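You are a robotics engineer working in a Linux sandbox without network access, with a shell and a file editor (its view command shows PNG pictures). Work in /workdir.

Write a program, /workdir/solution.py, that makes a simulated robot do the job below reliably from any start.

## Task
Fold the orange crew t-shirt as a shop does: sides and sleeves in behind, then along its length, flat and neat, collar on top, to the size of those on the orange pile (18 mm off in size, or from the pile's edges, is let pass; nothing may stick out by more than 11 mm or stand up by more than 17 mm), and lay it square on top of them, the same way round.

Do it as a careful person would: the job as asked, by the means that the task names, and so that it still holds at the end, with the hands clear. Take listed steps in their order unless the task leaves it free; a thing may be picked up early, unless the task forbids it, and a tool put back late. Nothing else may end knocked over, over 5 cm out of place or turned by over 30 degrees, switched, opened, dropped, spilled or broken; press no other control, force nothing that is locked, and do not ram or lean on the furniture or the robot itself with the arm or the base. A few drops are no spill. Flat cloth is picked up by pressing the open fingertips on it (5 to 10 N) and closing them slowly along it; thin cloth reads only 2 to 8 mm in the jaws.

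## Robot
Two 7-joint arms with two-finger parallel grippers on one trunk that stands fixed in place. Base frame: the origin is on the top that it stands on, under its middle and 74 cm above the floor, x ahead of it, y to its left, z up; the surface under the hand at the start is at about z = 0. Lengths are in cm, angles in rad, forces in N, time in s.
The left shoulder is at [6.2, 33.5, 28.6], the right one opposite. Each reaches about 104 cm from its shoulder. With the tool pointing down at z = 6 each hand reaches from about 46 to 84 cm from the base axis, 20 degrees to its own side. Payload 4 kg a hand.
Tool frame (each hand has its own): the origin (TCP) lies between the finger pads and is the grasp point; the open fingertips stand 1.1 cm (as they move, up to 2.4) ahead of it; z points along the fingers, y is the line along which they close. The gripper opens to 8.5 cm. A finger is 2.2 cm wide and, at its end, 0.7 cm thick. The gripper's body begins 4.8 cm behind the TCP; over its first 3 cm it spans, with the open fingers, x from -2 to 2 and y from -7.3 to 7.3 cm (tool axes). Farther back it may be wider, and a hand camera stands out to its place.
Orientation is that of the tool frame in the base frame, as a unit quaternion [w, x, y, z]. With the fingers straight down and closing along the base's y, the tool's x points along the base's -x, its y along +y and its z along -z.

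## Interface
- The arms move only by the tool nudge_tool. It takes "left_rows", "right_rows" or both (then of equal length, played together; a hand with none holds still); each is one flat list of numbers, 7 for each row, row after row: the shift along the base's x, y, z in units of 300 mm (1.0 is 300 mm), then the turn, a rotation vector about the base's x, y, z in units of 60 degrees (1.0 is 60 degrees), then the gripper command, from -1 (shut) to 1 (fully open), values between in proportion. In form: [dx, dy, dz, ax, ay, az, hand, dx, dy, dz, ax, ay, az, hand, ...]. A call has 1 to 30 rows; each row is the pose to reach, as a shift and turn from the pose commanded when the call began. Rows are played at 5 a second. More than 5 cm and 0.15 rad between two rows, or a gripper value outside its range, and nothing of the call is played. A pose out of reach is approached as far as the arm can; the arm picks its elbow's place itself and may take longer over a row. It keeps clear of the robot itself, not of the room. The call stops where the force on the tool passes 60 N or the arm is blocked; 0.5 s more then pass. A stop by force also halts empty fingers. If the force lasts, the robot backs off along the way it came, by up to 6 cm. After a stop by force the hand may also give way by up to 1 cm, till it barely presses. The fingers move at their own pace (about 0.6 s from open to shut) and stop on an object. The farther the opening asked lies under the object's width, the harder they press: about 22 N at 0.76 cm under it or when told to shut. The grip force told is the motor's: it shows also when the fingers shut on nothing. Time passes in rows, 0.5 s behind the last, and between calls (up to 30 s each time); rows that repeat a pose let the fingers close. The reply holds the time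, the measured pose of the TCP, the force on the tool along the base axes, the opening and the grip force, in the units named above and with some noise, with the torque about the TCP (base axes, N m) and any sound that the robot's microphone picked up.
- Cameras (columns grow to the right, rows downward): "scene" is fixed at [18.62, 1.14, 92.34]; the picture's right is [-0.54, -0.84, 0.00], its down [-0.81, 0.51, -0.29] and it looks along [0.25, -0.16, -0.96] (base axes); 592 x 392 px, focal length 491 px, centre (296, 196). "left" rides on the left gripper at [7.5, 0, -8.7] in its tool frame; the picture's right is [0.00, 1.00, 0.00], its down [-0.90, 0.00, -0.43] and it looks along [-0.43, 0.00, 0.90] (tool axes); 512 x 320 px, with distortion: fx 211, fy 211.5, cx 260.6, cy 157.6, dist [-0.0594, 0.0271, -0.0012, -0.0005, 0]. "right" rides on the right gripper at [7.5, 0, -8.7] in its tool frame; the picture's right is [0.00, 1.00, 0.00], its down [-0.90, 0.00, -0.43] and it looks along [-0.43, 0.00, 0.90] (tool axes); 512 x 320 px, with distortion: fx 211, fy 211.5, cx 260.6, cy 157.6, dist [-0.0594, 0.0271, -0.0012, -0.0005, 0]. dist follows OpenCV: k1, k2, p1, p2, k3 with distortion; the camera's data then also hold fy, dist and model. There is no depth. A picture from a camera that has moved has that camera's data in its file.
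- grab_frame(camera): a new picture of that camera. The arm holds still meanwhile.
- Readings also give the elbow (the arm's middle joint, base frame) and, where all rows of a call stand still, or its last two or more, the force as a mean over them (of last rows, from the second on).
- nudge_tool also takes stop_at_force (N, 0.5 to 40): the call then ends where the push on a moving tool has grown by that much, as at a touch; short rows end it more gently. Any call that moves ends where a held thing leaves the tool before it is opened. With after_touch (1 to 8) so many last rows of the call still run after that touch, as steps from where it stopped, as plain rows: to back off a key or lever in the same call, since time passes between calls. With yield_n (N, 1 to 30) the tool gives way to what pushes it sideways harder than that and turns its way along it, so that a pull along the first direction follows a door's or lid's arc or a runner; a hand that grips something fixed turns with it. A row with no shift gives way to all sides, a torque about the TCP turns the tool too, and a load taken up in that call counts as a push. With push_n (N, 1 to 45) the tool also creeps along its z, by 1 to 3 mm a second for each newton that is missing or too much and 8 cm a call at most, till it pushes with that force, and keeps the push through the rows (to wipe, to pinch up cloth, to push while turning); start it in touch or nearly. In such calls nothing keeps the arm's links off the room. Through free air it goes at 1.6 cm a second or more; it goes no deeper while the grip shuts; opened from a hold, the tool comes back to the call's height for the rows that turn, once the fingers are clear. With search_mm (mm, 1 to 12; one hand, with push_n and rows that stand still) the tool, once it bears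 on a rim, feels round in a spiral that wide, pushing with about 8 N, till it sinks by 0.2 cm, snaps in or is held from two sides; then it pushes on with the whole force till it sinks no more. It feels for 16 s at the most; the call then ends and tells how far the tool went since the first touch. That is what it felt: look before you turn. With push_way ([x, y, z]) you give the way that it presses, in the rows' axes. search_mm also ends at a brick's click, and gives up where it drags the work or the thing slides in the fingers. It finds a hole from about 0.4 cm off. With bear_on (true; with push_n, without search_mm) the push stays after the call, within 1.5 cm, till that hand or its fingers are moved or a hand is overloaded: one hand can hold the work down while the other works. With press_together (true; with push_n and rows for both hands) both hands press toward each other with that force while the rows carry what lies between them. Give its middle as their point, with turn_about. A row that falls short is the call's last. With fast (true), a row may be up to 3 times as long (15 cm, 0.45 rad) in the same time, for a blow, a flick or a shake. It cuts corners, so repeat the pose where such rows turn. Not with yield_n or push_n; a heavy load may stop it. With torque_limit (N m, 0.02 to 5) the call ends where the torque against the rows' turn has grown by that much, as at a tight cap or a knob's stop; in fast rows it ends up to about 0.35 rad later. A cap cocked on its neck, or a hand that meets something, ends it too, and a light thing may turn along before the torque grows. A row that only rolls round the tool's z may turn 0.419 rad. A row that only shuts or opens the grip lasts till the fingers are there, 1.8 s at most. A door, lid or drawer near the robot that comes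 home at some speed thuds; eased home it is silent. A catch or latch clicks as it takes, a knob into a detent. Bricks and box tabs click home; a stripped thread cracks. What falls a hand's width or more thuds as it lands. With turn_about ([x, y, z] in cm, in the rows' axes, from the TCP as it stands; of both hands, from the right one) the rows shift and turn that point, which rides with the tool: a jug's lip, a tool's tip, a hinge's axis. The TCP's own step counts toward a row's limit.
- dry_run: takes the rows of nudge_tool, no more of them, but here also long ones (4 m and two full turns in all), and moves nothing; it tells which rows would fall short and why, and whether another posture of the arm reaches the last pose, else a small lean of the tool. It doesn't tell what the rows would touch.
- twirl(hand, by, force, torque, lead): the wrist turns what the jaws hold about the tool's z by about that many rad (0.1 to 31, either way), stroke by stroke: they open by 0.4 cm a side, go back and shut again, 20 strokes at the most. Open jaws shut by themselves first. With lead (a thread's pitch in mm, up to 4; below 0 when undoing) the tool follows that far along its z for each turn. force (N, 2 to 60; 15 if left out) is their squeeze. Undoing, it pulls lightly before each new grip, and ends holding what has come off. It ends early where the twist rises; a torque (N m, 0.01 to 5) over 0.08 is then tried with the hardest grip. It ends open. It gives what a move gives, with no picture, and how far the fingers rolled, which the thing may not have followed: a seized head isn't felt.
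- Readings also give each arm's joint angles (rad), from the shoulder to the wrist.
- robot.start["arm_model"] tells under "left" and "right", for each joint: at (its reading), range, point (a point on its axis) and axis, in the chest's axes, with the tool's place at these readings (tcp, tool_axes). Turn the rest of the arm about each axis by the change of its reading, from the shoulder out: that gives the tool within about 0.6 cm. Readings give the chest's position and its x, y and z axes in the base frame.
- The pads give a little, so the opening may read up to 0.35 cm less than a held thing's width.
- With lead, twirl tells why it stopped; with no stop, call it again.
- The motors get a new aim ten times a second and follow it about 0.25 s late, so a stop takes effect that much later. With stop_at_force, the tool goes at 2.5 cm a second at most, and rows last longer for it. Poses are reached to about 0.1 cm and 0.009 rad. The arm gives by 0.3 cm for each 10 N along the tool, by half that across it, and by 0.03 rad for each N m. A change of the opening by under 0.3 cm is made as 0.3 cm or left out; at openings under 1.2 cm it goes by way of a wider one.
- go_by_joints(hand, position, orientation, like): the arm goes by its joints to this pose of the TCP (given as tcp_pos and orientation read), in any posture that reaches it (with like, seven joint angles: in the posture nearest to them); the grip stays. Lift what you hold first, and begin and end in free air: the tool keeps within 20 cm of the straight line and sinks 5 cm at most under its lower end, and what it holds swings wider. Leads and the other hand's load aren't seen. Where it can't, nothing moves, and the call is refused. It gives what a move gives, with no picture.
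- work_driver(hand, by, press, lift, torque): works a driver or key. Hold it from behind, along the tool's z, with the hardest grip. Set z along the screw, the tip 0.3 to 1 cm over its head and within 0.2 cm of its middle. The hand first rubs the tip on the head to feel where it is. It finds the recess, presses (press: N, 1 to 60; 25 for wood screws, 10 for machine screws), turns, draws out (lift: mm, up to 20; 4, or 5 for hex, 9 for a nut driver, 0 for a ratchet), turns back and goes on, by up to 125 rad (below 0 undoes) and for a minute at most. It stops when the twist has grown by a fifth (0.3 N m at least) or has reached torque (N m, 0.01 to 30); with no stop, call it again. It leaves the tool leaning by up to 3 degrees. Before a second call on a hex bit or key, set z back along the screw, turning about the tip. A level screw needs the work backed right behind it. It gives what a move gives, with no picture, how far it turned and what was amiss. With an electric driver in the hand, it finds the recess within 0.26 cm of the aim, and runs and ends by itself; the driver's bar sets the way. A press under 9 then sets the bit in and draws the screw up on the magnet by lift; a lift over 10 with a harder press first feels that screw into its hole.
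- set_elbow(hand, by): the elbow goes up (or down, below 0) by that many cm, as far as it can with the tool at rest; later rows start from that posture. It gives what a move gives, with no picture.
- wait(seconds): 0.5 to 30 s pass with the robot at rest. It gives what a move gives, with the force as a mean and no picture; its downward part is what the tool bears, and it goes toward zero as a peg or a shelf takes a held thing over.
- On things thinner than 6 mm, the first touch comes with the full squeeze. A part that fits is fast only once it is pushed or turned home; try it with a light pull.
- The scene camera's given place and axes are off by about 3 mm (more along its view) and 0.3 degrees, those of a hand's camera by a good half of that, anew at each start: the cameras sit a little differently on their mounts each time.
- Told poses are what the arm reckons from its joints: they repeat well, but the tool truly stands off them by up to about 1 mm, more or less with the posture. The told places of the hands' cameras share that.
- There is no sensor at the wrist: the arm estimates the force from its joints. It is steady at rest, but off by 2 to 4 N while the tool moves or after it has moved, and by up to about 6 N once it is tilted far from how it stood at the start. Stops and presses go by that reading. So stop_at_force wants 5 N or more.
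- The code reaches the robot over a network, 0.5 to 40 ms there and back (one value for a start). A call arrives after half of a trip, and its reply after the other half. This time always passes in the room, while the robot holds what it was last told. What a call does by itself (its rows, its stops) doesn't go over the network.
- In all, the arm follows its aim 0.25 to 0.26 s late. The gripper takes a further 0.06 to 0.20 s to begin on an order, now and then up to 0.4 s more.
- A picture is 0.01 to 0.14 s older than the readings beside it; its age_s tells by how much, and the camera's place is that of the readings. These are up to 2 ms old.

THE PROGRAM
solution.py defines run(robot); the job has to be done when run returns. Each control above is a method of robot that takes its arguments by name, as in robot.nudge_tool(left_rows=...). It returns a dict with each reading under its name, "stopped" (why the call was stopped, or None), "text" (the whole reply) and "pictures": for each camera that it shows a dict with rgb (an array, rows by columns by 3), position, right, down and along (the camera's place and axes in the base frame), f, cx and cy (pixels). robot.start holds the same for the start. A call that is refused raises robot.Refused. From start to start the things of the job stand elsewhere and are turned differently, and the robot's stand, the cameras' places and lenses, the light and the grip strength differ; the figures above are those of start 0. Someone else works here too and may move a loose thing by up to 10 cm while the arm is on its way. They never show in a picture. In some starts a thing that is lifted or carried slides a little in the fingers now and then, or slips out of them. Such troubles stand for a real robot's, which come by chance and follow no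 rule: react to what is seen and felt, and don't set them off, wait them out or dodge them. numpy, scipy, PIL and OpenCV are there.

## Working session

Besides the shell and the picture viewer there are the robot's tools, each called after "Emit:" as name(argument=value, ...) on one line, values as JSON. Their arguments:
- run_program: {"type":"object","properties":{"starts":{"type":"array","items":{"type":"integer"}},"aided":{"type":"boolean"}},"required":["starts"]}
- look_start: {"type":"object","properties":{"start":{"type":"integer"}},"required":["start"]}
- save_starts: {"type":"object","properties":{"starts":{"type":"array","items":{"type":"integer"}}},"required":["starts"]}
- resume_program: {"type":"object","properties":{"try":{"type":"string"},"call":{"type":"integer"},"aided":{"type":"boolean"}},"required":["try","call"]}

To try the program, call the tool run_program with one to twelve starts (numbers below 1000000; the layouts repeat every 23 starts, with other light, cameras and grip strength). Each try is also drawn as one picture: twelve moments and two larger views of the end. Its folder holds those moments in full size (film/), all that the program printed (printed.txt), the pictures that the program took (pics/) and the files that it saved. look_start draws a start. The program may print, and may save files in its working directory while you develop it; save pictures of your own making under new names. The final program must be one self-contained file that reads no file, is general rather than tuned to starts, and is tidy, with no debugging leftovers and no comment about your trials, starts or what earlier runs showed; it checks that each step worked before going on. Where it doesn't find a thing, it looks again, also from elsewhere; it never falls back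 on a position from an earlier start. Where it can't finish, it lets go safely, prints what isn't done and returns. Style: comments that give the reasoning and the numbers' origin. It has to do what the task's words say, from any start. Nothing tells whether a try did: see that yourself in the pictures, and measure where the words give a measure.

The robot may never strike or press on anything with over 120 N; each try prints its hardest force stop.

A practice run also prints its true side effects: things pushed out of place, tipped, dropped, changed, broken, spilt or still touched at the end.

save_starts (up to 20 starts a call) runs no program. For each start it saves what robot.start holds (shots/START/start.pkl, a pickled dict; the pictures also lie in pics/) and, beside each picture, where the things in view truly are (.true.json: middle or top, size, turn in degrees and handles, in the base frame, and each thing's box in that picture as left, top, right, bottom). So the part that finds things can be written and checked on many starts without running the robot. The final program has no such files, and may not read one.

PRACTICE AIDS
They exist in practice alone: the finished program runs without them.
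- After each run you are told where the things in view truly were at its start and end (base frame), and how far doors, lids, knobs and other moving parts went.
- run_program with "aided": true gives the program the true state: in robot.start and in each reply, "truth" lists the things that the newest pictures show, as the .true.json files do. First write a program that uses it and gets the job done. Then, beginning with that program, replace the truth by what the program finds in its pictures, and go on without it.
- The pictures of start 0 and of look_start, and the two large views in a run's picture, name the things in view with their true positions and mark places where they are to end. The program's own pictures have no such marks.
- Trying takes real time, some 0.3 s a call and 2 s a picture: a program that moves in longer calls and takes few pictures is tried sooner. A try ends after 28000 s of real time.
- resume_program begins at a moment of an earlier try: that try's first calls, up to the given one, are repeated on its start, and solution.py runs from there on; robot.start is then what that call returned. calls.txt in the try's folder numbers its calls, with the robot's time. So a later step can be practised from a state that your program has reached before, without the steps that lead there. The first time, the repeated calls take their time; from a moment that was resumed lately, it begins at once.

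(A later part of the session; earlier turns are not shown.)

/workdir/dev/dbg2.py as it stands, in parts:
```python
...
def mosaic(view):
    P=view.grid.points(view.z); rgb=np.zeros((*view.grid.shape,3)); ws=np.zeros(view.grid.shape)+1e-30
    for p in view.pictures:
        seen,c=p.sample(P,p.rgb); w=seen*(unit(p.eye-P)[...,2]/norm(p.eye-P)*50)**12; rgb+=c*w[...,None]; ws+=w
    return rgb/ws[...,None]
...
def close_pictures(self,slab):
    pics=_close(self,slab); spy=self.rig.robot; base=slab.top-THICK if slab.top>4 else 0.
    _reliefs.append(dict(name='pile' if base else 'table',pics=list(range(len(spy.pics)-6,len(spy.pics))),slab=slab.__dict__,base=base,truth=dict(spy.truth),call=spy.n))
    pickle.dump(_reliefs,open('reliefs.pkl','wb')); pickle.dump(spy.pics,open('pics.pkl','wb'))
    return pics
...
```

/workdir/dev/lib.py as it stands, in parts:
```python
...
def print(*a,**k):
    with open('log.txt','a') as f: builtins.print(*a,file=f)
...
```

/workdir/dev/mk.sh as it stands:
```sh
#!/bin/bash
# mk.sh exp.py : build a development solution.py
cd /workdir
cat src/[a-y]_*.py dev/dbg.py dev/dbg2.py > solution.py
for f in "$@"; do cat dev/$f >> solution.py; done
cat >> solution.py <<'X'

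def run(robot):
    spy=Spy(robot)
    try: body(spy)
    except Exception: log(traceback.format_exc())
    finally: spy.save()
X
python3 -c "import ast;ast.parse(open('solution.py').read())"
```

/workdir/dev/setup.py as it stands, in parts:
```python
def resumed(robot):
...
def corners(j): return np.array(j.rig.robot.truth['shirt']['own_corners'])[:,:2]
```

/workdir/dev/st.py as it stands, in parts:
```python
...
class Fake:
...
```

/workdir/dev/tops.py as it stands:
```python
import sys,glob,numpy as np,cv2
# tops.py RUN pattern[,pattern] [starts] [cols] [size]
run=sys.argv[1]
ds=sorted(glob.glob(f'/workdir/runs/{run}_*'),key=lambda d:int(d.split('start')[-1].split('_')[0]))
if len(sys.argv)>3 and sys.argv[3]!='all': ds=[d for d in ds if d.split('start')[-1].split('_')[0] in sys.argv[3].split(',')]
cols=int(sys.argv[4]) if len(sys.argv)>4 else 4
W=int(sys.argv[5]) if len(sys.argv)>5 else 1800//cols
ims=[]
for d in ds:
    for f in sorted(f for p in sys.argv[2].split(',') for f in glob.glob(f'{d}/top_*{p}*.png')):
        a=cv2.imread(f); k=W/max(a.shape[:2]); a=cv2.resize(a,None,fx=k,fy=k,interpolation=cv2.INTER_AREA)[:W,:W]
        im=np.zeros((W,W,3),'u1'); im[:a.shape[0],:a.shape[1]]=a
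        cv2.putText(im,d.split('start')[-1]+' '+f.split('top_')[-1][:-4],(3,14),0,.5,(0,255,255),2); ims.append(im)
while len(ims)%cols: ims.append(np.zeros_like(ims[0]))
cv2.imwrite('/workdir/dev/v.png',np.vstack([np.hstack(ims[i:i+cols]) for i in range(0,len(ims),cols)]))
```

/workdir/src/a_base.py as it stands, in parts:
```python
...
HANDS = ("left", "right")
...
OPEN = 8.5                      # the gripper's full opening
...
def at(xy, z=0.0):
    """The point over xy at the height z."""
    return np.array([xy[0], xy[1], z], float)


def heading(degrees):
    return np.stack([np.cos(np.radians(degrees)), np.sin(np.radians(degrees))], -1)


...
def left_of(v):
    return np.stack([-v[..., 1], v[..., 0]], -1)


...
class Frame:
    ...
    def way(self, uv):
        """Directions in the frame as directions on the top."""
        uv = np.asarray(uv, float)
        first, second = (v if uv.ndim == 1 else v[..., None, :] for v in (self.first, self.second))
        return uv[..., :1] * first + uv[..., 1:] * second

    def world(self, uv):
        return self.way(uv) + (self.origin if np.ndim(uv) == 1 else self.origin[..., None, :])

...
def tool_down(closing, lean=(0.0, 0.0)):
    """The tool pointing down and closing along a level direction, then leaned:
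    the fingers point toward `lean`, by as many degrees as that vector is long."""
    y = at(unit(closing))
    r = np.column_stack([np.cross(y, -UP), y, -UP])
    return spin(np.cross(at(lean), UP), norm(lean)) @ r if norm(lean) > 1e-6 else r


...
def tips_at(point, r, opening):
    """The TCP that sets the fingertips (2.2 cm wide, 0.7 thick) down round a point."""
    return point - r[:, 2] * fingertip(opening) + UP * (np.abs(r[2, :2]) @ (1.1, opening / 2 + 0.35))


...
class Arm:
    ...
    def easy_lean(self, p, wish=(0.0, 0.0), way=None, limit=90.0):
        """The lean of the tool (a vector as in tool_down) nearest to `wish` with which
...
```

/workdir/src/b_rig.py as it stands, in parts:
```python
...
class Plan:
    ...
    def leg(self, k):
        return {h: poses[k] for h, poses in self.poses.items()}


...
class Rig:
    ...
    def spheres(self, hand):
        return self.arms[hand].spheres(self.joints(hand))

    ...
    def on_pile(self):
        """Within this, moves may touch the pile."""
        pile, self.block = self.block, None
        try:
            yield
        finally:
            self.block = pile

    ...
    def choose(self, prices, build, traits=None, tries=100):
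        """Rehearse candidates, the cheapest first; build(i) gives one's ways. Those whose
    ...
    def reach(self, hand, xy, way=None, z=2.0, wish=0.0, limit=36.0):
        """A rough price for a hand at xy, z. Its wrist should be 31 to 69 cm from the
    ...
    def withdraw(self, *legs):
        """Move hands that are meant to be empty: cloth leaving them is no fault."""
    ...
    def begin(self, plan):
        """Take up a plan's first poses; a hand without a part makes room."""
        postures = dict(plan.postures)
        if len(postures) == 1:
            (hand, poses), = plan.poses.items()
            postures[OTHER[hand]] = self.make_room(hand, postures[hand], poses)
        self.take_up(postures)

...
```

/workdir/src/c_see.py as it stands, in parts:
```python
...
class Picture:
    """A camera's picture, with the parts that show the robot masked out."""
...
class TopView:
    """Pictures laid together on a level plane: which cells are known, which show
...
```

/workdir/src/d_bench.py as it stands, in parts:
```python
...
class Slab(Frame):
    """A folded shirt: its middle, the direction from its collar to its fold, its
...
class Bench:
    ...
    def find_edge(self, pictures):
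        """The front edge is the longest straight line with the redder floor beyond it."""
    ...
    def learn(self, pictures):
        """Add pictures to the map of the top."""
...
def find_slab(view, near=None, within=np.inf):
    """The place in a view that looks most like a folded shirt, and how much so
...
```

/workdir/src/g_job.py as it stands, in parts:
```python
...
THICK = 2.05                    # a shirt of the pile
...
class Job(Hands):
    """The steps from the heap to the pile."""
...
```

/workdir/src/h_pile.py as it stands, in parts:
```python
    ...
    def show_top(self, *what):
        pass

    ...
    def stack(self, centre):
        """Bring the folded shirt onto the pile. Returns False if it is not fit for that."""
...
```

View /workdir/dev/v.png

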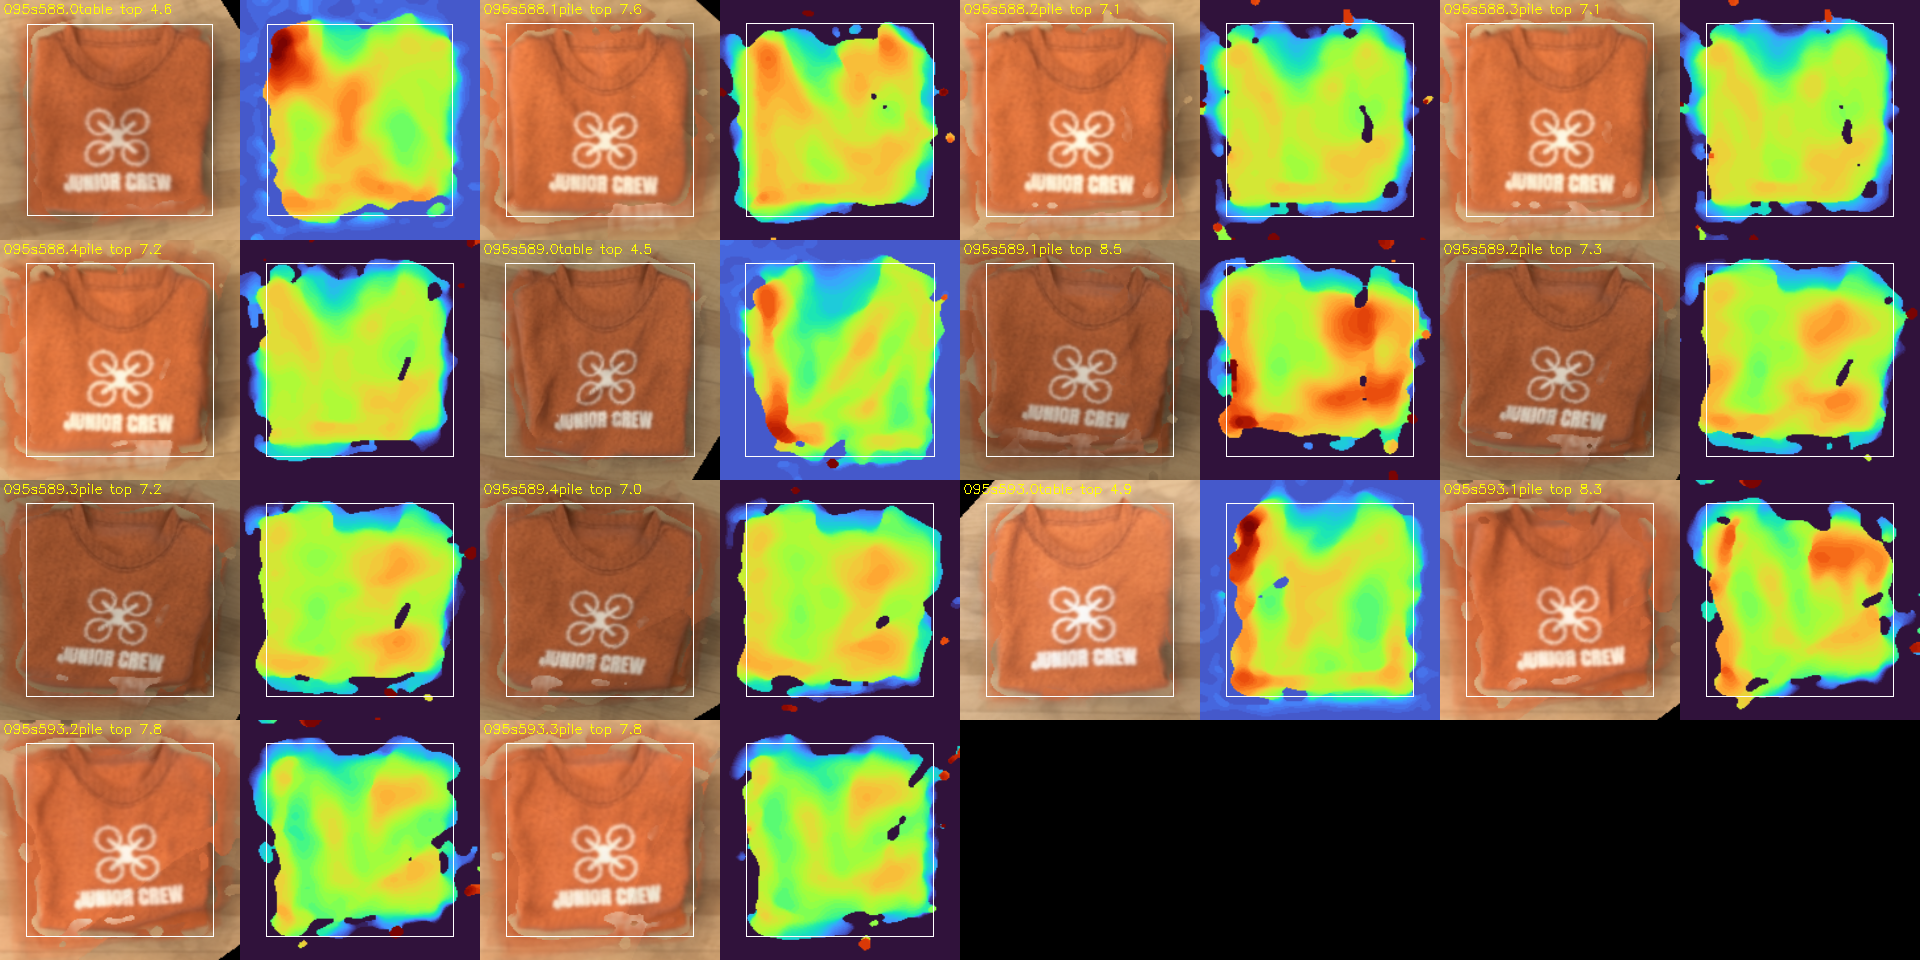

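```bash
cd /workdir; cat dev/setup.py dev/exp24.py dev/res.sh; tail -3 runs/095_start588/calls.txt; grep -n "NOTE pull" -A32 runs/095_start588/log.txt | cut -c1-170; grep -E "^#|Trouble" runs/095_start584/log.txt | cut -c1-260; grep -B8 "NOTE Trouble" runs/095_start593/log.txt runs/095_start579/log.txt runs/095_start583/log.txt runs/095_start596/log.txt -h | cut -c1-220
```

```text
def resumed(robot):
    import sys; sys.path.insert(0,'/workdir/dev'); from sim import LAY
    j=Job(robot); g,b=j.rig,j.bench; a,d,end,px,py,pa,hx,hy=LAY[start_no()%23]; b.normal=heading(a); b.along=left_of(b.normal); b.offset=d
    g.walls=[(-b.normal,80-d),(b.along,end),(-b.along,70)]; taken=np.zeros(b.grid.shape,bool)
    for n,o in g.walls: taken|=b.grid.xy@n>o
    for f in (*b.columns,(0,0)): taken|=norm(b.grid.xy-f)<6
    b.clearance=b.grid.depth(~taken); b.pile=Slab((px,py),heading(pa),(24.1,21.5),4.1); b.learn=lambda p:None
    g.grip={h:g.opening(h) if g.opening(h)>1 else 0. for h in HANDS}
    return j
def corners(j): return np.array(j.rig.robot.truth['shirt']['own_corners'])[:,:2]
def body(robot):
    j=Job(robot); j.survey(); j.find_stations()
    for i in np.argsort(j.station_prices)[:2]: p=j.plan_tuck(j.stations[i]); j.note('best',j.stations.origin[i],bearing(j.stations.first[i]),p.kind,p.cost)
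#!/bin/bash
# res.sh RUN [lines] : log and top views
cd /workdir; date; for d in runs/$1*; do echo $d $(tail -1 $d/calls.txt); cut -c1-220 $d/log.txt | grep -v go_by | tail -${2:-30}; done; python3 dev/tops.py $1 _ all ${3:-2} ${4:-600}
226 443.8 s go_by_joints
227 443.8 s grab_frame
228 444.9 s wait
170:NOTE pull 0.52 cpu 124
171-#136 go_by  t=329.3 real=3 l:[45.5, 47.4, 50.0] F[0.4, -0.7, -1.1] o8.5 
172-#137 go_by  t=333.6 real=3 r:[26.1, 29.6, 19.4] F[0.8, 0.9, 0.3] o8.47 
173-#138 pic[27] right  [[26.8, 41.2, 1.4], [32.8, 45.7, 0.4], [33.4, 37.7, 1.0], [36.3, 40.3, 1.0]] [31.0, 44.6, 1.4] 0.26 4.6
174-#139 nudge  t=334.6 real=1 r:[33.4, 26.2, 19.4] F[0.4, 0.3, -0.4] o8.47 
175-#140 pic[28] right  [[26.8, 41.2, 1.4], [32.8, 45.7, 0.4], [33.4, 37.7, 1.0], [36.3, 40.3, 1.0]] [31.0, 44.6, 1.4] 0.26 4.6
176-#141 nudge  t=335.5 real=1 r:[40.7, 22.9, 19.4] F[-0.8, 0.7, -0.5] o8.47 
177-#142 pic[29] right  [[26.8, 41.2, 1.4], [32.8, 45.7, 0.4], [33.4, 37.7, 1.0], [36.3, 40.3, 1.0]] [31.0, 44.6, 1.4] 0.26 4.6
178-#143 nudge  t=336.9 real=1 r:[44.8, 32.0, 19.4] F[1.3, 0.7, 0.5] o8.47 
179-#144 pic[30] right  [[26.8, 41.2, 1.4], [32.8, 45.7, 0.4], [33.4, 37.7, 1.0], [36.3, 40.3, 1.0]] [31.0, 44.6, 1.4] 0.26 4.6
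180-#145 nudge  t=337.9 real=1 r:[37.7, 35.3, 19.4] F[1.6, 1.0, -0.7] o8.47 
181-#146 pic[31] right  [[26.8, 41.2, 1.4], [32.8, 45.7, 0.4], [33.4, 37.7, 1.0], [36.3, 40.3, 1.0]] [31.0, 44.6, 1.4] 0.26 4.6
182-#147 nudge  t=338.8 real=1 r:[30.3, 38.6, 19.4] F[0.8, 1.4, -0.6] o8.47 
183-#148 pic[32] right  [[26.8, 41.2, 1.4], [32.8, 45.7, 0.4], [33.4, 37.7, 1.0], [36.3, 40.3, 1.0]] [31.0, 44.6, 1.4] 0.26 4.6
184-#149 go_by  t=342.8 real=3 r:[47.9, -33.0, 35.0] F[1.2, 0.8, 0.7] o8.47 
185-#150 go_by  t=348.9 real=5 l:[45.5, 42.1, 11.4] F[-0.4, -2.6, 2.2] o8.5 
186-#151 pic[33] left  [[26.8, 41.2, 1.4], [32.8, 45.7, 0.4], [33.4, 37.7, 1.0], [36.3, 40.3, 1.0]] [31.0, 44.6, 1.4] 0.26 4.6
187-#152 nudge  t=350.6 real=5 l:[45.2, 41.8, 2.5] F[-0.1, -1.1, 1.9] o6.79 
188-#153 nudge  t=352.1 real=17 l:[43.1, 40.2, 2.9] F[3.2, 1.5, 12.5] o0.8 
189-#154 nudge  t=356.2 real=42 l:[65.0, 57.5, 7.7] F[-1.2, 0.1, 4.4] o0.73 
190-#155 nudge  t=357.5 real=11 l:[66.7, 58.8, 7.3] F[-1.9, -1.4, 2.4] o5.0 
191-#156 nudge  t=358.4 real=7 l:[68.1, 59.8, 13.0] F[-0.5, 0.2, 0.8] o4.97 
192-#157 nudge  t=359.3 real=2 l:[67.3, 59.2, 18.4] F[-0.3, -0.8, -0.2] o8.5 
193-#158 go_by  t=362.2 real=2 l:[69.4, 51.4, 17.6] F[-0.9, -1.0, 1.9] o8.5 
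194-#159 nudge  t=364.1 real=11 l:[71.2, 51.1, 11.9] F[0.1, -1.7, -0.7] o2.97 
195-#160 nudge  t=365.0 real=2 l:[71.2, 51.2, 17.6] F[0.7, -0.6, -0.6] o2.97 
196-#161 nudge  t=366.7 real=1 l:[71.2, 51.2, 17.6] F[0.2, 0.0, -0.9] o8.5 
197-#162 go_by  t=371.0 real=3 l:[50.6, 44.0, 23.3] F[-0.2, -0.1, -0.6] o8.5 
198-#163 pic[34] left  [[46.8, 57.4, 5.4], [54.7, 63.3, 5.0], [54.8, 54.5, 5.1], [57.0, 56.9, 4.7]] [54.0, 62.0, 5.7] 0.27 7.6
199-#164 nudge  t=372.6 real=3 l:[58.4, 42.8, 23.4] F[-1.9, 0.7, -0.1] o8.5 
200-#165 pic[35] left  [[46.8, 57.4, 5.4], [54.7, 63.3, 5.0], [54.8, 54.5, 5.1], [57.0, 56.9, 4.7]] [54.0, 62.0, 5.7] 0.27 7.6
201-#166 nudge  t=373.7 real=1 l:[66.3, 41.5, 23.3] F[-2.4, -0.5, -1.9] o8.5 
202-#167 pic[36] left  [[46.8, 57.4, 5.4], [54.7, 63.3, 5.0], [54.8, 54.5, 5.1], [57.0, 56.9, 4.7]] [54.0, 62.0, 5.7] 0.27 7.6
#1 go_by  t=11.3 real=7 l:[47.8, 41.2, 48.0] F[-0.7, 0.9, -1.0] o8.51 
#2 go_by  t=15.2 real=3 r:[28.4, 4.4, 48.1] F[1.1, 0.7, -1.3] o8.51 
#3 pic[0] left  [[38.8, 6.4, 0.2], [38.7, 14.7, 0.5], [43.3, 18.0, 0.1], [31.9, 4.1, 0.1]] [31.7, 23.2, 0.9] 0.18 8.8
#4 pic[1] right  [[38.8, 6.4, 0.2], [38.7, 14.7, 0.5], [43.3, 18.0, 0.1], [31.9, 4.1, 0.1]] [31.7, 23.2, 0.9] 0.18 8.8
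#5 go_by  t=20.2 real=4 r:[48.0, -33.0, 35.0] F[0.1, 0.1, -0.4] o8.51 
#6 go_by  t=22.9 real=2 l:[32.4, 14.6, 32.0] F[0.1, 0.0, -0.5] o8.51 
#7 pic[2] left  [[38.8, 6.4, 0.2], [38.7, 14.7, 0.5], [43.3, 18.0, 0.1], [31.9, 4.1, 0.1]] [31.7, 23.2, 0.9] 0.18 8.8
#8 go_by  t=24.9 real=1 l:[29.1, -0.2, 32.1] F[0.1, 1.3, -0.7] o8.51 
#9 pic[3] left  [[38.8, 6.4, 0.2], [38.7, 14.7, 0.5], [43.3, 18.0, 0.1], [31.9, 4.1, 0.1]] [31.7, 23.2, 0.9] 0.18 8.8
#10 go_by  t=29.4 real=3 l:[58.6, 56.7, 47.6] F[-1.1, -0.2, -1.0] o8.51 
#11 go_by  t=34.6 real=4 r:[39.9, 12.3, 48.1] F[1.1, -0.4, 0.8] o8.51 
#12 pic[4] left  [[38.8, 6.4, 0.2], [38.7, 14.7, 0.5], [43.3, 18.0, 0.1], [31.9, 4.1, 0.1]] [31.7, 23.2, 0.9] 0.18 8.8
#13 pic[5] right  [[38.8, 6.4, 0.2], [38.7, 14.7, 0.5], [43.3, 18.0, 0.1], [31.9, 4.1, 0.1]] [31.7, 23.2, 0.9] 0.18 8.8
#14 go_by  t=40.8 real=5 r:[48.0, -33.0, 35.0] F[1.4, 0.4, 0.1] o8.51 
#15 go_by  t=44.5 real=3 l:[33.8, 17.7, 32.1] F[0.4, 0.5, -0.7] o8.51 
#16 pic[6] left  [[38.8, 6.4, 0.2], [38.7, 14.7, 0.5], [43.3, 18.0, 0.1], [31.9, 4.1, 0.1]] [31.7, 23.2, 0.9] 0.18 8.8
#17 go_by  t=46.4 real=1 l:[30.7, 3.1, 32.0] F[-0.8, -0.6, -1.0] o8.51 
#18 pic[7] left  [[38.8, 6.4, 0.2], [38.7, 14.7, 0.5], [43.3, 18.0, 0.1], [31.9, 4.1, 0.1]] [31.7, 23.2, 0.9] 0.18 8.8
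#19 go_by  t=50.6 real=3 l:[23.7, 16.1, 48.0] F[-0.8, -0.7, -0.9] o8.51 
#20 go_by  t=55.0 real=3 r:[2.6, -19.8, 48.0] F[0.9, -0.9, -1.6] o8.51 
#21 pic[8] left  [[38.8, 6.4, 0.2], [38.7, 14.7, 0.5], [43.3, 18.0, 0.1], [31.9, 4.1, 0.1]] [31.7, 23.2, 0.9] 0.18 8.8
#22 pic[9] right  [[38.8, 6.4, 0.2], [38.7, 14.7, 0.5], [43.3, 18.0, 0.1], [31.9, 4.1, 0.1]] [31.7, 23.2, 0.9] 0.18 8.8
#23 go_by  t=58.6 real=3 l:[48.0, 33.0, 35.0] F[0.3, -0.1, -1.4] o8.51 
#24 go_by_joints REFUSED it found no way there; nothing moved
#25 nudge  t=62.1 real=3 r:[0.1, 27.4, 44.3] F[-0.3, 0.4, -0.7] o8.51 
#26 wait  t=63.1 real=1 l:[48.0, 33.0, 35.0] F[0.3, -0.4, -1.5] o8.51 r:[0.2, 27.4, 44.4] F[-0.6, 0.4, -0.4] o8.51 
#287 nudge  t=537.5 real=1 r:[16.3, 15.8, 23.5] F[0.7, 2.9, 1.1] o8.53 
#288 pic[68] right  [[12.5, 7.0, 4.5], [15.0, 15.5, 4.3], [18.8, 12.1, 4.9], [19.9, 13.1, 4.7]] [13.0, 12.8, 4.3] 0.27 7.8
NOTE humps 3.95 [([-11.0, 11.0], 10.1), ([-1.0, -11.0], 7.5)] 7.8 cpu 127
#289 go_by  t=541.5 real=3 l:[48.0, 33.0, 50.0] F[1.1, 0.6, 0.3] o8.53 
#290 go_by_joints REFUSED it found no way there; nothing moved
#291 nudge  t=544.0 real=2 r:[13.0, 23.0, 18.0] F[0.9, 0.0, -0.7] o8.53 
#292 nudge  t=545.2 real=1 r:[13.0, 23.0, 16.7] F[0.2, 0.3, 0.0] o5.71 
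#293 nudge  t=546.5 real=1 r:[13.0, 23.0, 16.7] F[0.4, 0.3, -0.2] o3.04 
NOTE Trouble the pose was not reached cpu 127
--
#28 pic[8] right  [[26.7, 18.1, 0.1], [21.1, 36.8, 0.2], [24.3, 38.0, 0.5], [22.7, -6.7, 0.1]] [24.4, 18.1, 0.1] 0.31 5.2
SEE lane area 542 print 0 unseen 0.0 centre [23.6 17.9]
NOTE length 46.61 cpu 95
NOTE lay ('right',) [66.0, 22.0] 130 40 64 0.5 0.44 0.27 cpu 95
#29 go_by  t=104.8 real=8 r:[45.4, -47.3, 35.0] F[0.4, -0.5, 0.2] o8.53 
#30 go_by  t=107.3 real=3 l:[46.5, 22.0, 50.0] F[-0.6, -1.1, -0.9] o8.53 
#31 go_by_joints REFUSED it found no way there; nothing moved
#32 nudge  t=111.6 real=6 r:[51.4, 10.4, 22.5] F[-0.3, 1.1, -0.5] o8.53 
NOTE Trouble the pose was not reached cpu 95
--
NOTE length 49.35 cpu 124
#252 go_by  t=600.2 real=5 r:[23.0, -24.0, 11.4] F[-0.7, 0.6, 0.5] o8.48 
#253 go_by  t=604.0 real=2 l:[21.9, 6.3, 11.1] F[2.2, -1.8, 0.3] o8.53 
#254 pic[54] right  [[22.3, 3.7, 0.2], [41.8, 21.8, 0.2], [42.5, 23.2, 1.9], [20.6, -23.3, 0.3]] [24.2, 4.5, 3.3] 0.49 4.3
#255 pic[55] left  [[22.3, 3.7, 0.2], [41.8, 21.8, 0.2], [42.5, 23.2, 1.9], [20.6, -23.3, 0.3]] [24.2, 4.5, 3.3] 0.49 4.3
#256 nudge  t=605.7 real=7 l:[21.8, 6.2, 2.5] F[1.7, -1.2, 8.1] o5.13 r:[23.0, -24.2, 2.6] F[-0.2, 0.1, 5.6] o5.0 
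#257 nudge  t=607.2 real=13 l:[23.7, 5.4, 2.8] F[-1.9, -1.0, 11.0] o0.32 r:[23.6, -22.2, 2.9] F[-2.2, -2.6, 10.6] o0.35 
#258 nudge  t=610.3 real=43 l:[37.0, 17.6, 47.0] F[0.9, -1.6, 0.1] o0.11 r:[36.9, -7.9, 47.0] F[-1.7, 2.3, 0.1] o0.35 
NOTE Trouble the fingers hold no cloth cpu 124
--
NOTE length 54.1 cpu 137
#392 go_by  t=920.5 real=3 r:[21.5, -20.4, 11.4] F[-0.2, 0.3, 1.1] o8.48 
#393 go_by  t=925.6 real=5 l:[41.3, 9.4, 11.1] F[1.2, -1.0, 1.0] o8.53 
#394 pic[86] right  [[40.9, 9.6, 0.3], [20.3, 33.1, 0.2], [20.3, 32.2, 2.3], [21.3, -20.7, 0.5]] [14.2, 5.0, 0.2] 0.44 4.3
#395 pic[87] left  [[40.9, 9.6, 0.3], [20.3, 33.1, 0.2], [20.3, 32.2, 2.3], [21.3, -20.7, 0.5]] [14.2, 5.0, 0.2] 0.44 4.3
#396 nudge  t=927.4 real=5 l:[41.2, 9.4, 2.4] F[1.9, -1.4, 4.1] o5.05 r:[21.6, -20.7, 2.7] F[1.7, 0.6, 5.6] o5.08 
#397 nudge  t=928.9 real=11 l:[39.1, 9.3, 2.7] F[3.2, -1.5, 6.2] o0.35 r:[21.4, -18.5, 3.0] F[0.4, -2.7, 11.2] o0.27 
#398 nudge  t=933.3 real=33 l:[44.8, 14.9, 47.0] F[1.9, -2.5, 0.1] o0.32 r:[24.2, -9.6, 47.0] F[0.4, 0.2, 0.4] o0.11 
NOTE Trouble the fingers hold no cloth cpu 137
--
NOTE length 23.96 cpu 123
NOTE lay ('left',) [28.0, -20.0] 0 -90 64 0.34 0.24 0.19 cpu 123
#11 go_by  t=64.1 real=7 r:[46.6, -22.2, 35.0] F[0.8, -0.2, 0.8] o8.51 
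#12 go_by  t=69.3 real=5 l:[26.0, 49.6, 11.0] F[0.2, 2.0, 1.3] o8.51 
#13 pic[5] left  [[25.4, 56.3, 0.2], [18.3, 60.6, 0.5], [17.9, 66.2, 0.1], [23.8, 49.2, 0.1]] [7.4, 59.1, 0.9] 0.18 8.8
#14 nudge  t=71.1 real=9 l:[26.8, 49.2, 2.3] F[-0.1, -0.4, 4.5] o6.08 
#15 nudge  t=72.6 real=53 l:[24.4, 50.7, 2.8] F[2.4, -0.2, 11.0] o0.45 
#16 nudge  t=74.1 real=24 l:[24.8, 49.1, 21.8] F[0.2, 0.7, 1.1] o0.0 stopped in row 5 (left hand): the held thing left the tool; the commanded pose is now the measured one
NOTE Trouble stopped in row 5 (left hand): the held thing left the tool; the commanded pose is now the measured one cpu 124
--
NOTE length 50.16 cpu 127
NOTE lay ('right',) [26.0, 28.0] 180 90 64 0.2 0.17 0.16 cpu 127
#64 go_by  t=185.3 real=4 l:[45.4, 47.4, 50.0] F[-0.4, -0.6, 2.2] o8.48 
#65 go_by  t=189.0 real=3 r:[27.6, 16.2, 11.1] F[-0.3, -0.6, 1.4] o8.48 
#66 pic[17] right  [[28.2, 15.1, 0.2], [40.0, 13.7, -0.7], [23.2, -13.3, 3.8], [32.3, -1.1, 1.4]] [28.3, -29.4, 0.9] 0.44 4.4
#67 nudge  t=190.8 real=8 r:[27.8, 16.6, 2.6] F[-0.2, -0.8, 4.7] o5.07 
#68 nudge  t=192.3 real=14 r:[27.0, 14.6, 3.0] F[0.6, 0.1, 5.8] o0.25 
#69 nudge  t=197.4 real=45 r:[26.1, -35.9, 61.0] F[0.6, -0.8, -0.3] o0.0 
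NOTE Trouble the fingers hold no cloth cpu 127
--
NOTE choice 5.6 [[29.3, 4.9], [40.9, 42.6]] cpu 170
NOTE choice 5.7 [[40.9, 42.6], [9.4, 46.5]] cpu 170
NOTE choice 5.9 [[38.1, 8.1], [40.9, 42.6]] cpu 170
NOTE choice 6.3 [[24.5, 13.4], [40.9, 42.6]] cpu 170
NOTE length 47.95 cpu 170
NOTE lay ('right',) [36.0, -38.0] 10 -80 64 0.98 0.83 0.42 cpu 172
#269 go_by_joints REFUSED it found no way there; nothing moved
#270 nudge  t=645.5 real=3 r:[16.3, 41.5, 21.4] F[1.6, -1.5, 2.1] o8.51 
NOTE Trouble the pose was not reached cpu 172
--
SEE lane area 595 print 0 unseen 0.0 centre [21.9 16.9]
NOTE length 47.45 cpu 75
NOTE lay ('right',) [22.0, 44.0] 180 90 64 0.85 0.75 0.62 cpu 76
#29 go_by  t=106.5 real=5 r:[47.9, -33.0, 35.0] F[-0.7, -1.3, -0.1] o8.51 
#30 go_by  t=110.8 real=4 r:[21.7, 37.2, 11.3] F[0.3, -1.0, 0.0] o8.51 
#31 pic[9] right  [[27.0, 16.8, 0.1], [16.0, 36.2, 0.2], [22.8, 37.8, 0.6], [22.1, -7.4, 0.1]] [21.8, 16.1, 0.2] 0.34 4.2
#32 nudge  t=112.3 real=1 r:[21.6, 37.6, 4.0] F[-0.6, -2.4, -0.7] o5.04 
#33 nudge  t=113.8 real=2 r:[22.1, 35.4, 5.7] F[-1.4, -0.5, -1.1] o0.0 
NOTE Trouble the fingers hold no cloth cpu 76
--
#54 pic[14] right  [[25.0, 19.2, 0.5], [17.9, 36.5, 0.2], [20.4, 35.0, 1.9], [22.4, -6.4, 0.6]] [21.8, 17.9, 0.2] 0.31 4.5
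SEE lane area 541 print 0 unseen 0.0 centre [21.6 16.2]
NOTE length 45.7 cpu 78
NOTE lay ('right',) [22.0, 44.0] 180 90 64 0.73 0.71 0.62 cpu 79
#55 go_by  t=174.1 real=9 r:[35.7, -62.7, 35.0] F[0.7, 0.2, -1.4] o8.51 
#56 go_by  t=177.0 real=3 l:[46.6, 22.1, 49.9] F[-1.5, 0.3, 1.4] o8.47 
#57 go_by_joints REFUSED it found no way there; nothing moved
#58 nudge  t=182.1 real=6 r:[50.6, 13.2, 19.9] F[-1.0, -2.7, 1.2] o8.51 
NOTE Trouble the pose was not reached cpu 79
```

```bash
cd /workdir; grep -A26 "^LAY" dev/sim.py | head -12; ls runs/095_start584 runs/095_start584/pics; python3 - <<'E'
import pickle,cv2,numpy as np
P=pickle.load(open('/workdir/runs/095_start584/pics.pkl','rb'))
ims=[cv2.resize(p[2]['rgb'][...,::-1],(512,320)) for p in P[:8]]+[cv2.resize(cv2.imread('/workdir/shots/9/pics/000_scene.png'),(512,320))]
cv2.imwrite('/workdir/dev/v.png',np.vstack([np.hstack(ims[i:i+3]) for i in (0,3,6)]))
print(P[0][2]['truth'])
E
```

```text
LAY={0:(0,59,63,31.6,28.5,23,42,-2),1:(0,53.5,58,32,29,-30,33,-17),2:(-45,38.4,119,68.1,52.4,-54,52,32),3:(0,48.6,63,31.2,30,5,27,-8),4:(-45,38.4,82,46.7,35,-27,20,-4),5:(-45,38.4,119,75,51,-36,55,28),6:(0,48.6,48,29,21,6,27,-27),7:(-45,38.4,107,70.7,48.5,-40,42,21),8:(0,38.6,123,15,86,6,17,58),9:(-45,33.4,98,51.9,40.8,-71,36,14),10:(-45,43.5,108,69.5,47.1,-12,38,12),11:(-45,33.4,106,53,46,-28,41,15),12:(-45,43.5,113,72,53,-50,48,19),13:(-45,33.4,115,60,53.3,-52,52,23),14:(0,58.6,104,35.8,67.7,17,40,40),15:(-45,38.4,102,54.4,37.1,-66,37,11),16:(-45,33.4,117,67.7,53.9,-37,47,30),17:(-45,33.4,117,72,58,-36,56,38),18:(0,53.6,48,24.3,13.8,1,31,-23),19:(0,53.6,68,34.4,38.7,-23,32,3),20:(-45,38.4,112,66.6,41.2,-19,47,24),21:(-45,38.4,83,43.6,28.3,-71,27,0),22:(-45,38.4,112,67.5,50.9,-30,46,12)}
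class Sim(Mock):
    def __init__(s,ns,L):
        super().__init__(ns,L,Sim.draw); a,s.d,s.end,px,py,pa,hx,hy=LAY[L]; H=ns['heading']; s.n=H(a); s.pile=ns['Slab']((px,py),H(pa),(23.7,21.5),4.1)
        s.poly=np.array([hx,hy])+H(np.arange(0,360,40))*np.array([13,9,10,9,11,9,10,8,9])[:,None]; s.slab=None; s.z=0; s.rays={}
    def set_elbow(s,hand,by):
        p,R=s.A[hand].forward(s.q[hand])[:2]; s.q[hand]=s.A[hand].postures(p,R,np.array([.2])); return s.reply()
    def reply(s):
        r=super().reply()
        for h in s.A: r[h+'_elbow']=s.A[h].forward(s.q[h])[2][0,3].tolist()
        return r
    def draw(s,cam):
runs/095_start584:
calls.txt
film
film.png
log.txt
pics
pics.pkl
printed.txt
solution.py

runs/095_start584/pics:
000_left.json
000_left.png
000_right.json
000_right.png
000_scene.json
000_scene.png
004_left.json
004_left.png
005_right.json
005_right.png
009_left.json
009_left.png
011_left.json
011_left.png
016_left.json
016_left.png
017_right.json
017_right.png
021_left.json
021_left.png
024_left.json
024_left.png
028_left.json
028_left.png
029_right.json
029_right.png
{'shirt': {'name': 'orange crew t-shirt', 'centre': [35.7, 13.9, 3.0], 'corners': [[33.7, 0.7, 1.5], [44.8, 19.4, 1.3], [31.8, 25.0, 0.6], [27.7, 7.8, 0.9]], 'top_z': 8.8, 'own_corners': [[38.8, 6.4, 0.2], [38.7, 14.7, 0.5], [43.3, 18.0, 0.1], [31.9, 4.1, 0.1]], 'lies_open': 0.18, 'neck': [31.7, 23.2, 0.9]}, 'pile': {'name': 'folded orange t-shirt', 'centre': [51.9, 40.8, 3.1], 'size': [21.5, 24.4, 2.1], 'yaw': 19.0, 'tilt': 0, 'foot_top_z': [2.1, 4.1]}}
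```

View /workdir/dev/v.png

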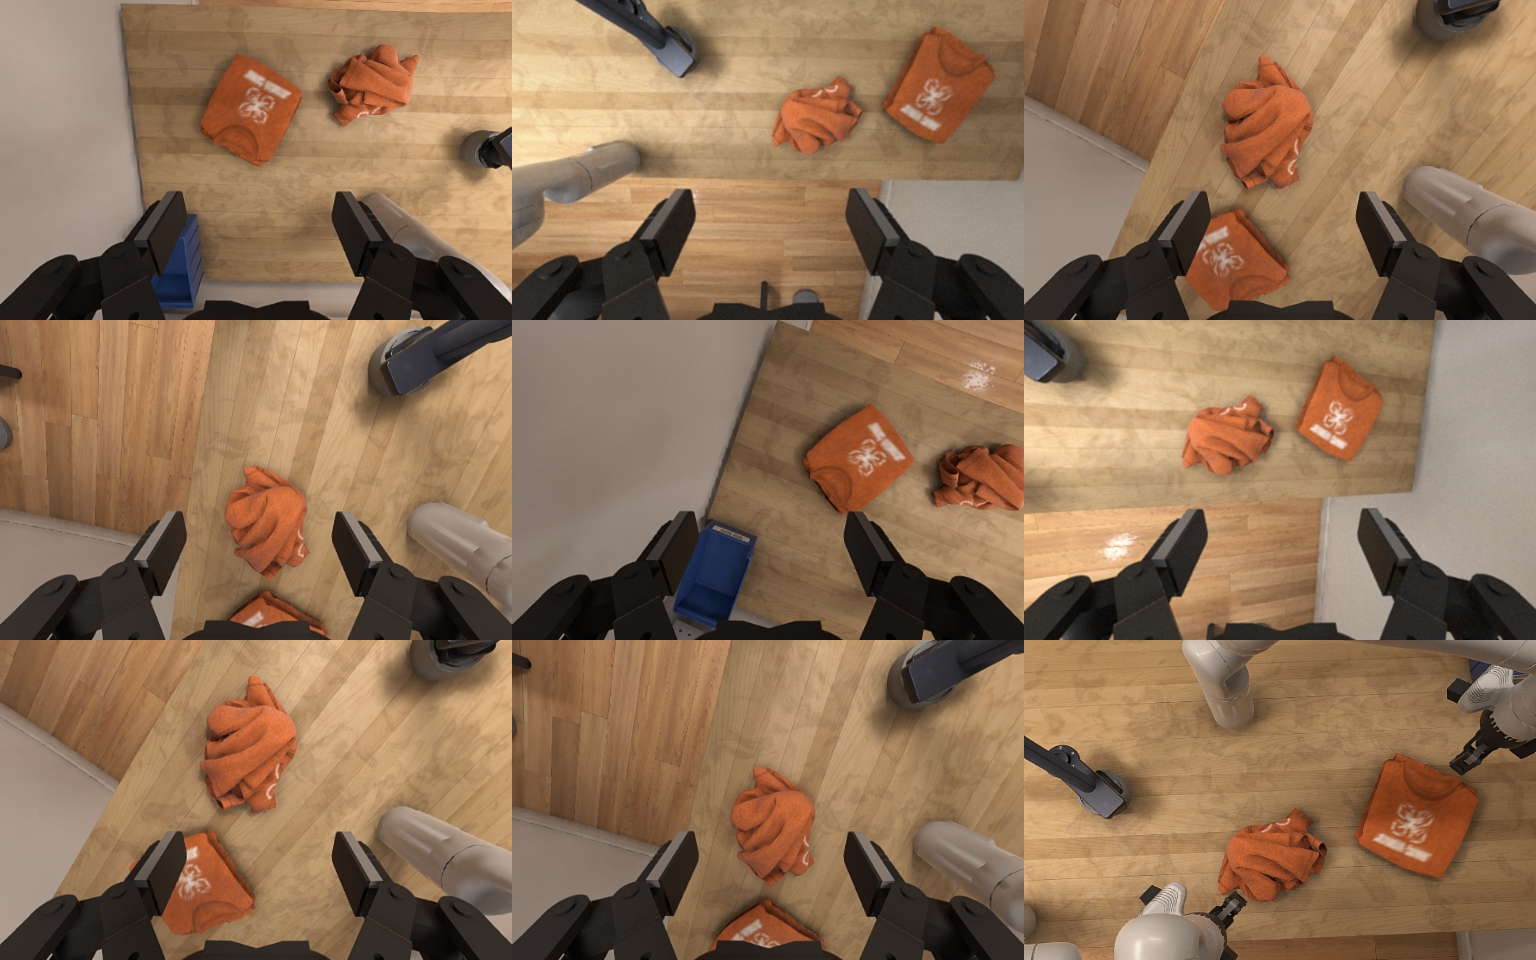

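```bash
cd /workdir/dev; export OMP_NUM_THREADS=1; cat > t49.py <<'E'
from st import *
import json
d='/workdir/runs/095_start584'; P=pickle.load(open(d+'/pics.pkl','rb')); j=Job(Fake(584)); b=j.bench
sp=lambda p:{h:j.rig.arms[h].spheres(np.array([p['joints'][h]]))[0] for h in HANDS}
pics=[]
for cam in ('scene','left','right'):
    m=json.load(open(f'{d}/pics/000_{cam}.json')); m=m.get('camera',m) if isinstance(m.get('camera'),dict) else m
    base=dict(j.rig.robot.start['pictures'][cam]); base.update({k:m[k] for k in base if k in m}); base['rgb']=cv2.imread(f'{d}/pics/000_{cam}.png')[...,::-1].copy()
    pics.append(Picture(base,cam,{h:j.rig.spheres(h)[0] for h in HANDS}))
b.find_edge(pics); print(b.normal,b.offset); b.learn(pics); print(b.colours)
new=[Picture(P[i][2],P[i][1],sp(P[i][2])) for i in (0,1)]; b.learn(new); b.find_edge(new); pics+=new; print(b.normal,b.offset,b.colours)
v=TopView(pics,b,np.array([35.,15.]),np.array([75.,105.]),3.,cell=.5)
for near in (np.array([52,41.]),np.array([35,14.]),None):
    s,l=find_slab(v,near,8); print(s.centre,l)
cv2.imwrite('v.png',cv2.resize(np.hstack([mosaic(v)[...,::-1],np.stack([v.cloth*200,v.print*255,v.known*80],-1)]).astype('u1')[::-1],None,fx=2,fy=2))
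E
python3 t49.py; ls ../runs/095_start584/; cat ../runs/095_start584/pics/000_scene.json | head -c 600
```

```text
[ 0.7193398  -0.69465837] 33.61476502717882
{'scene': (np.float32(0.21792546), np.float32(0.30659753)), 'left': (np.float32(0.6289433), np.float32(0.4927921)), 'right': (np.float32(0.19129662), np.float32(0.3111626))}
[ 0.72537437 -0.68835458] 33.69294722396761 {'scene': (np.float32(0.21792546), np.float32(0.30659753)), 'left': (np.float32(0.68083286), np.float32(0.5967084)), 'right': (np.float32(0.17631426), np.float32(0.29332894))}
[45. 38.] -0.099999994
[31.  9.] 0.12448512
[31.  9.] 0.12448512
calls.txt
film
film.png
log.txt
pics
pics.pkl
printed.txt
solution.py
{"position": [79.55, 28.88, 129.65], "right": [-0.1027, 0.9947, 0.0], "down": [0.8885, 0.0917, -0.4496], "along": [-0.4472, -0.0462, -0.8932], "f": 538.5, "cx": 296.0, "cy": 196.0, "age_s": 0.038}
```

View /workdir/dev/v.png

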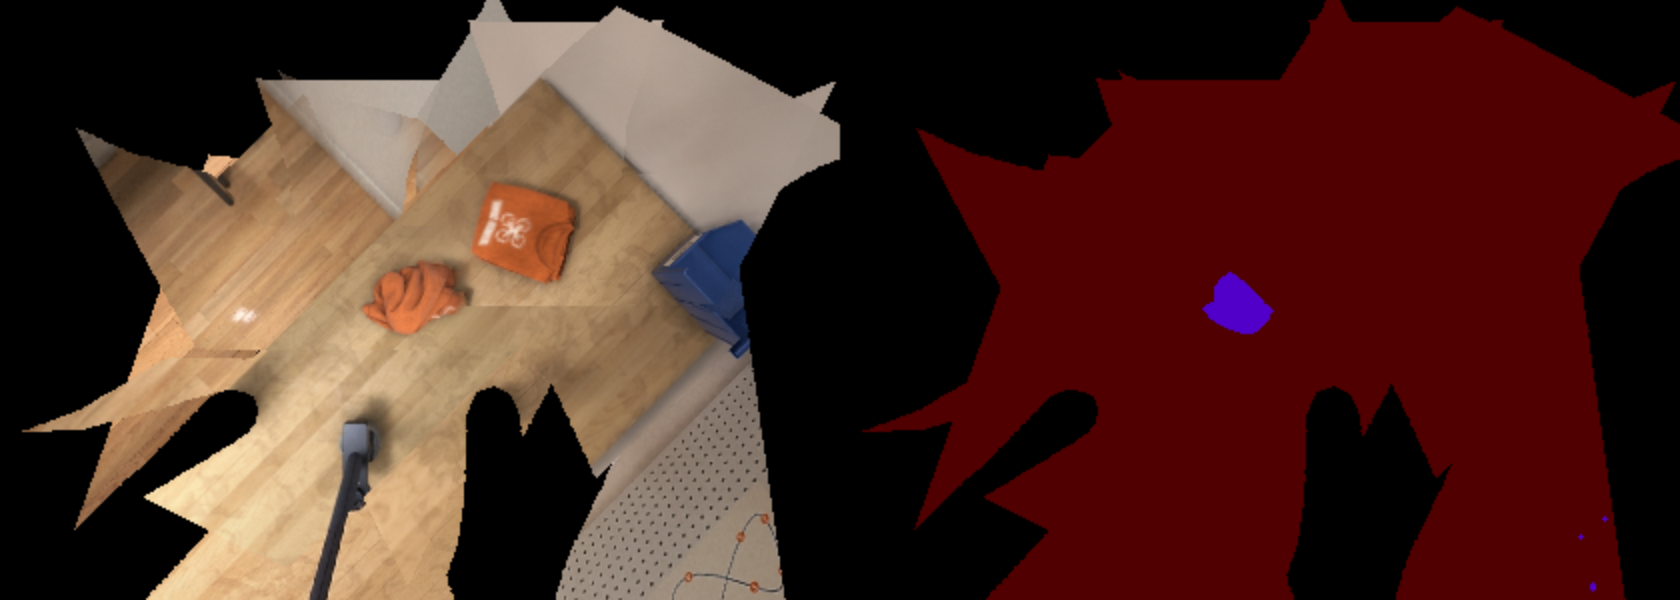

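```bash
cd /workdir; cat > dev/exp25.py <<'E'
def push(j,pushes,opening=6.5):
    rig,pile=j.rig,j.bench.pile
    def ways(i):
        arm,found=rig.arms[HANDS[i]],[]
        for flip in (1,-1):
            poses=[]
            for uv,out in pushes:
                uv,out=np.array(uv,float),np.array(out,float)
                for d,z in ((4.5,7),(4.5,-1.2),(2.3,-0.6),(1.5,0.4),(0.5,0.5),(2.5,2.0),(2.5,7)):
                    xy=pile.world(uv+out*d); o=pile.way(out)
                    r=tool_down(left_of(o)*flip,arm.easy_lean(at(xy,pile.top+2),-o*8,o,30))
                    poses.append((tips_at(at(xy,pile.top+z),r,opening),r))
            found.append((0.,poses,None))
        return {HANDS[i]:found}
    with rig.on_pile(): i,plan=rig.choose([rig.reach(h,pile.centre) for h in HANDS],ways)
    rig.begin(plan)
    for k in range(0,len(plan),7):
        rig.withdraw(*({HANDS[i]:(*plan.leg(k+m)[HANDS[i]],opening),'rows':2} for m in range(7)))
    rig.withdraw({HANDS[i]:(None,None,OPEN),'rows':3})
def look(j):
    pile=j.bench.pile; slab=Slab(pile.centre,pile.first,pile.size,pile.top+THICK); pics=j.close_pictures(slab)
    j.show_top(TopView(pics,j.bench,pile.centre,22,pile.top+.5),'onpile',[pile.corners()])
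def body(robot):
    j=resumed(robot); j.rig.block=j.bench.pile=Slab((60.2,53.4),heading(-53.65),(24.6,21.5),4.2)
    push(j,[((-5.8,-10.75),(0,-1)),((5.8,-10.75),(0,-1))]); look(j)
E
dev/mk.sh setup.py exp25.py
```

```text
(no output)
```

Emit:
resume_program(try="095_start588", call=227, aided=true)

```text
start 588: the program ran to its end; ended at 470 s after 28 calls; force stops 0; side effects: none; picture: runs/096_start588/film.png
truly, at the start (base frame, cm): orange crew t-shirt middle [51.6, 23.3, 3.0], its own corners (two of the hem, then the upper outer ends) [[54.7, 15.9, 0.2], [54.5, 24.2, 0.5], [59.1, 27.7, 0.1], [47.9, 13.5, 0.1]], the middle of its top edge [47.4, 32.6, 0.9], 18% lying open; folded orange t-shirt middle [60.0, 53.3, 3.1], turned 38.0 degrees; folded orange t-shirt middle [59.6, 54.2, 1.0], turned 35.0 degrees
truly, at the end (base frame, cm): orange crew t-shirt middle [59.2, 52.1, 5.3], its own corners (two of the hem, then the upper outer ends) [[47.1, 57.8, 5.4], [54.3, 63.9, 4.6], [54.2, 54.2, 5.1], [56.5, 56.8, 4.8]], the middle of its top edge [53.6, 61.9, 5.1], 27% lying open; folded orange t-shirt middle [60.0, 53.3, 3.1], turned 38.0 degrees; folded orange t-shirt middle [59.6, 54.2, 1.0], turned 35.0 degrees
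```

```bash
cd /workdir; grep -E "TRUTH|nudge|Error|Trace" runs/096*/log.txt | cut -c1-250 | head -14;grep TRUTH runs/096*/log.txt; cd dev; python3 t45.py '095_start588,096*' 400 '588.4|096'
```

```text
#2 nudge  t=447.7 real=1 l:[44.3, 48.9, 13.1] F[-0.9, -0.2, 0.3] o6.51 
#3 nudge  t=448.7 real=2 l:[44.2, 48.9, 4.9] F[-1.5, -0.8, 1.7] o6.51 
#4 nudge  t=449.6 real=4 l:[46.0, 50.2, 5.5] F[-0.7, -0.9, 0.0] o6.51 
#5 nudge  t=450.5 real=4 l:[46.7, 50.6, 6.5] F[-2.2, -0.4, 0.2] o6.51 
#6 nudge  t=451.4 real=4 l:[47.5, 51.2, 6.6] F[-1.7, -1.5, 0.4] o6.51 
#7 nudge  t=452.3 real=4 l:[45.9, 50.0, 8.0] F[-1.2, 0.9, -0.6] o6.51 
#8 nudge  t=453.2 real=3 l:[45.9, 50.1, 13.1] F[-0.9, -0.9, -0.6] o6.51 
#9 nudge  t=454.5 real=1 l:[51.1, 39.6, 13.1] F[-1.3, 1.1, -0.7] o6.51 
#10 nudge  t=455.4 real=1 l:[51.2, 39.5, 4.8] F[-1.2, -0.5, 1.4] o6.51 
#11 nudge  t=456.4 real=3 l:[52.9, 40.8, 5.5] F[-0.6, -0.2, 0.7] o6.51 
#12 nudge  t=457.4 real=4 l:[53.5, 41.3, 6.5] F[-1.5, 0.4, -1.0] o6.51 
#13 nudge  t=458.4 real=4 l:[54.4, 41.9, 6.6] F[-2.4, 1.0, 0.2] o6.51 
#14 nudge  t=459.3 real=4 l:[52.8, 40.7, 8.1] F[-0.1, 0.5, 0.4] o6.51 
#15 nudge  t=460.2 real=2 l:[52.7, 40.7, 13.1] F[-0.8, 0.7, -0.4] o6.51 
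TRUTH c [ 0.5 -1.4] top 7.5 corners [[9.8, 8.6], [-9.2, 10.1], [-10.9, -11.9], [10.6, -11.5]] own [[-11.5, -7.4], [-11.9, 2.0], [-4.3, -4.0], [-4.9, -0.6], [-10.7, 0.3]] pile moved [-0.  -0.2]
095s588.4pile 1.6 true 7.2 [([-10.0, -9.0], 6.9), ([-6.0, -8.0], 6.9), ([-2.0, -6.0], 6.9)] edges [ 0.1 -1.1  0.9] q 0.7
096s588.0pile 1.7 true 7.5 [([3.0, -11.0], 8.9), ([-12.0, 3.0], 8.1), ([-9.0, -10.0], 7.3)] edges [-0.7 -0.8  1.8] q 0.7
```

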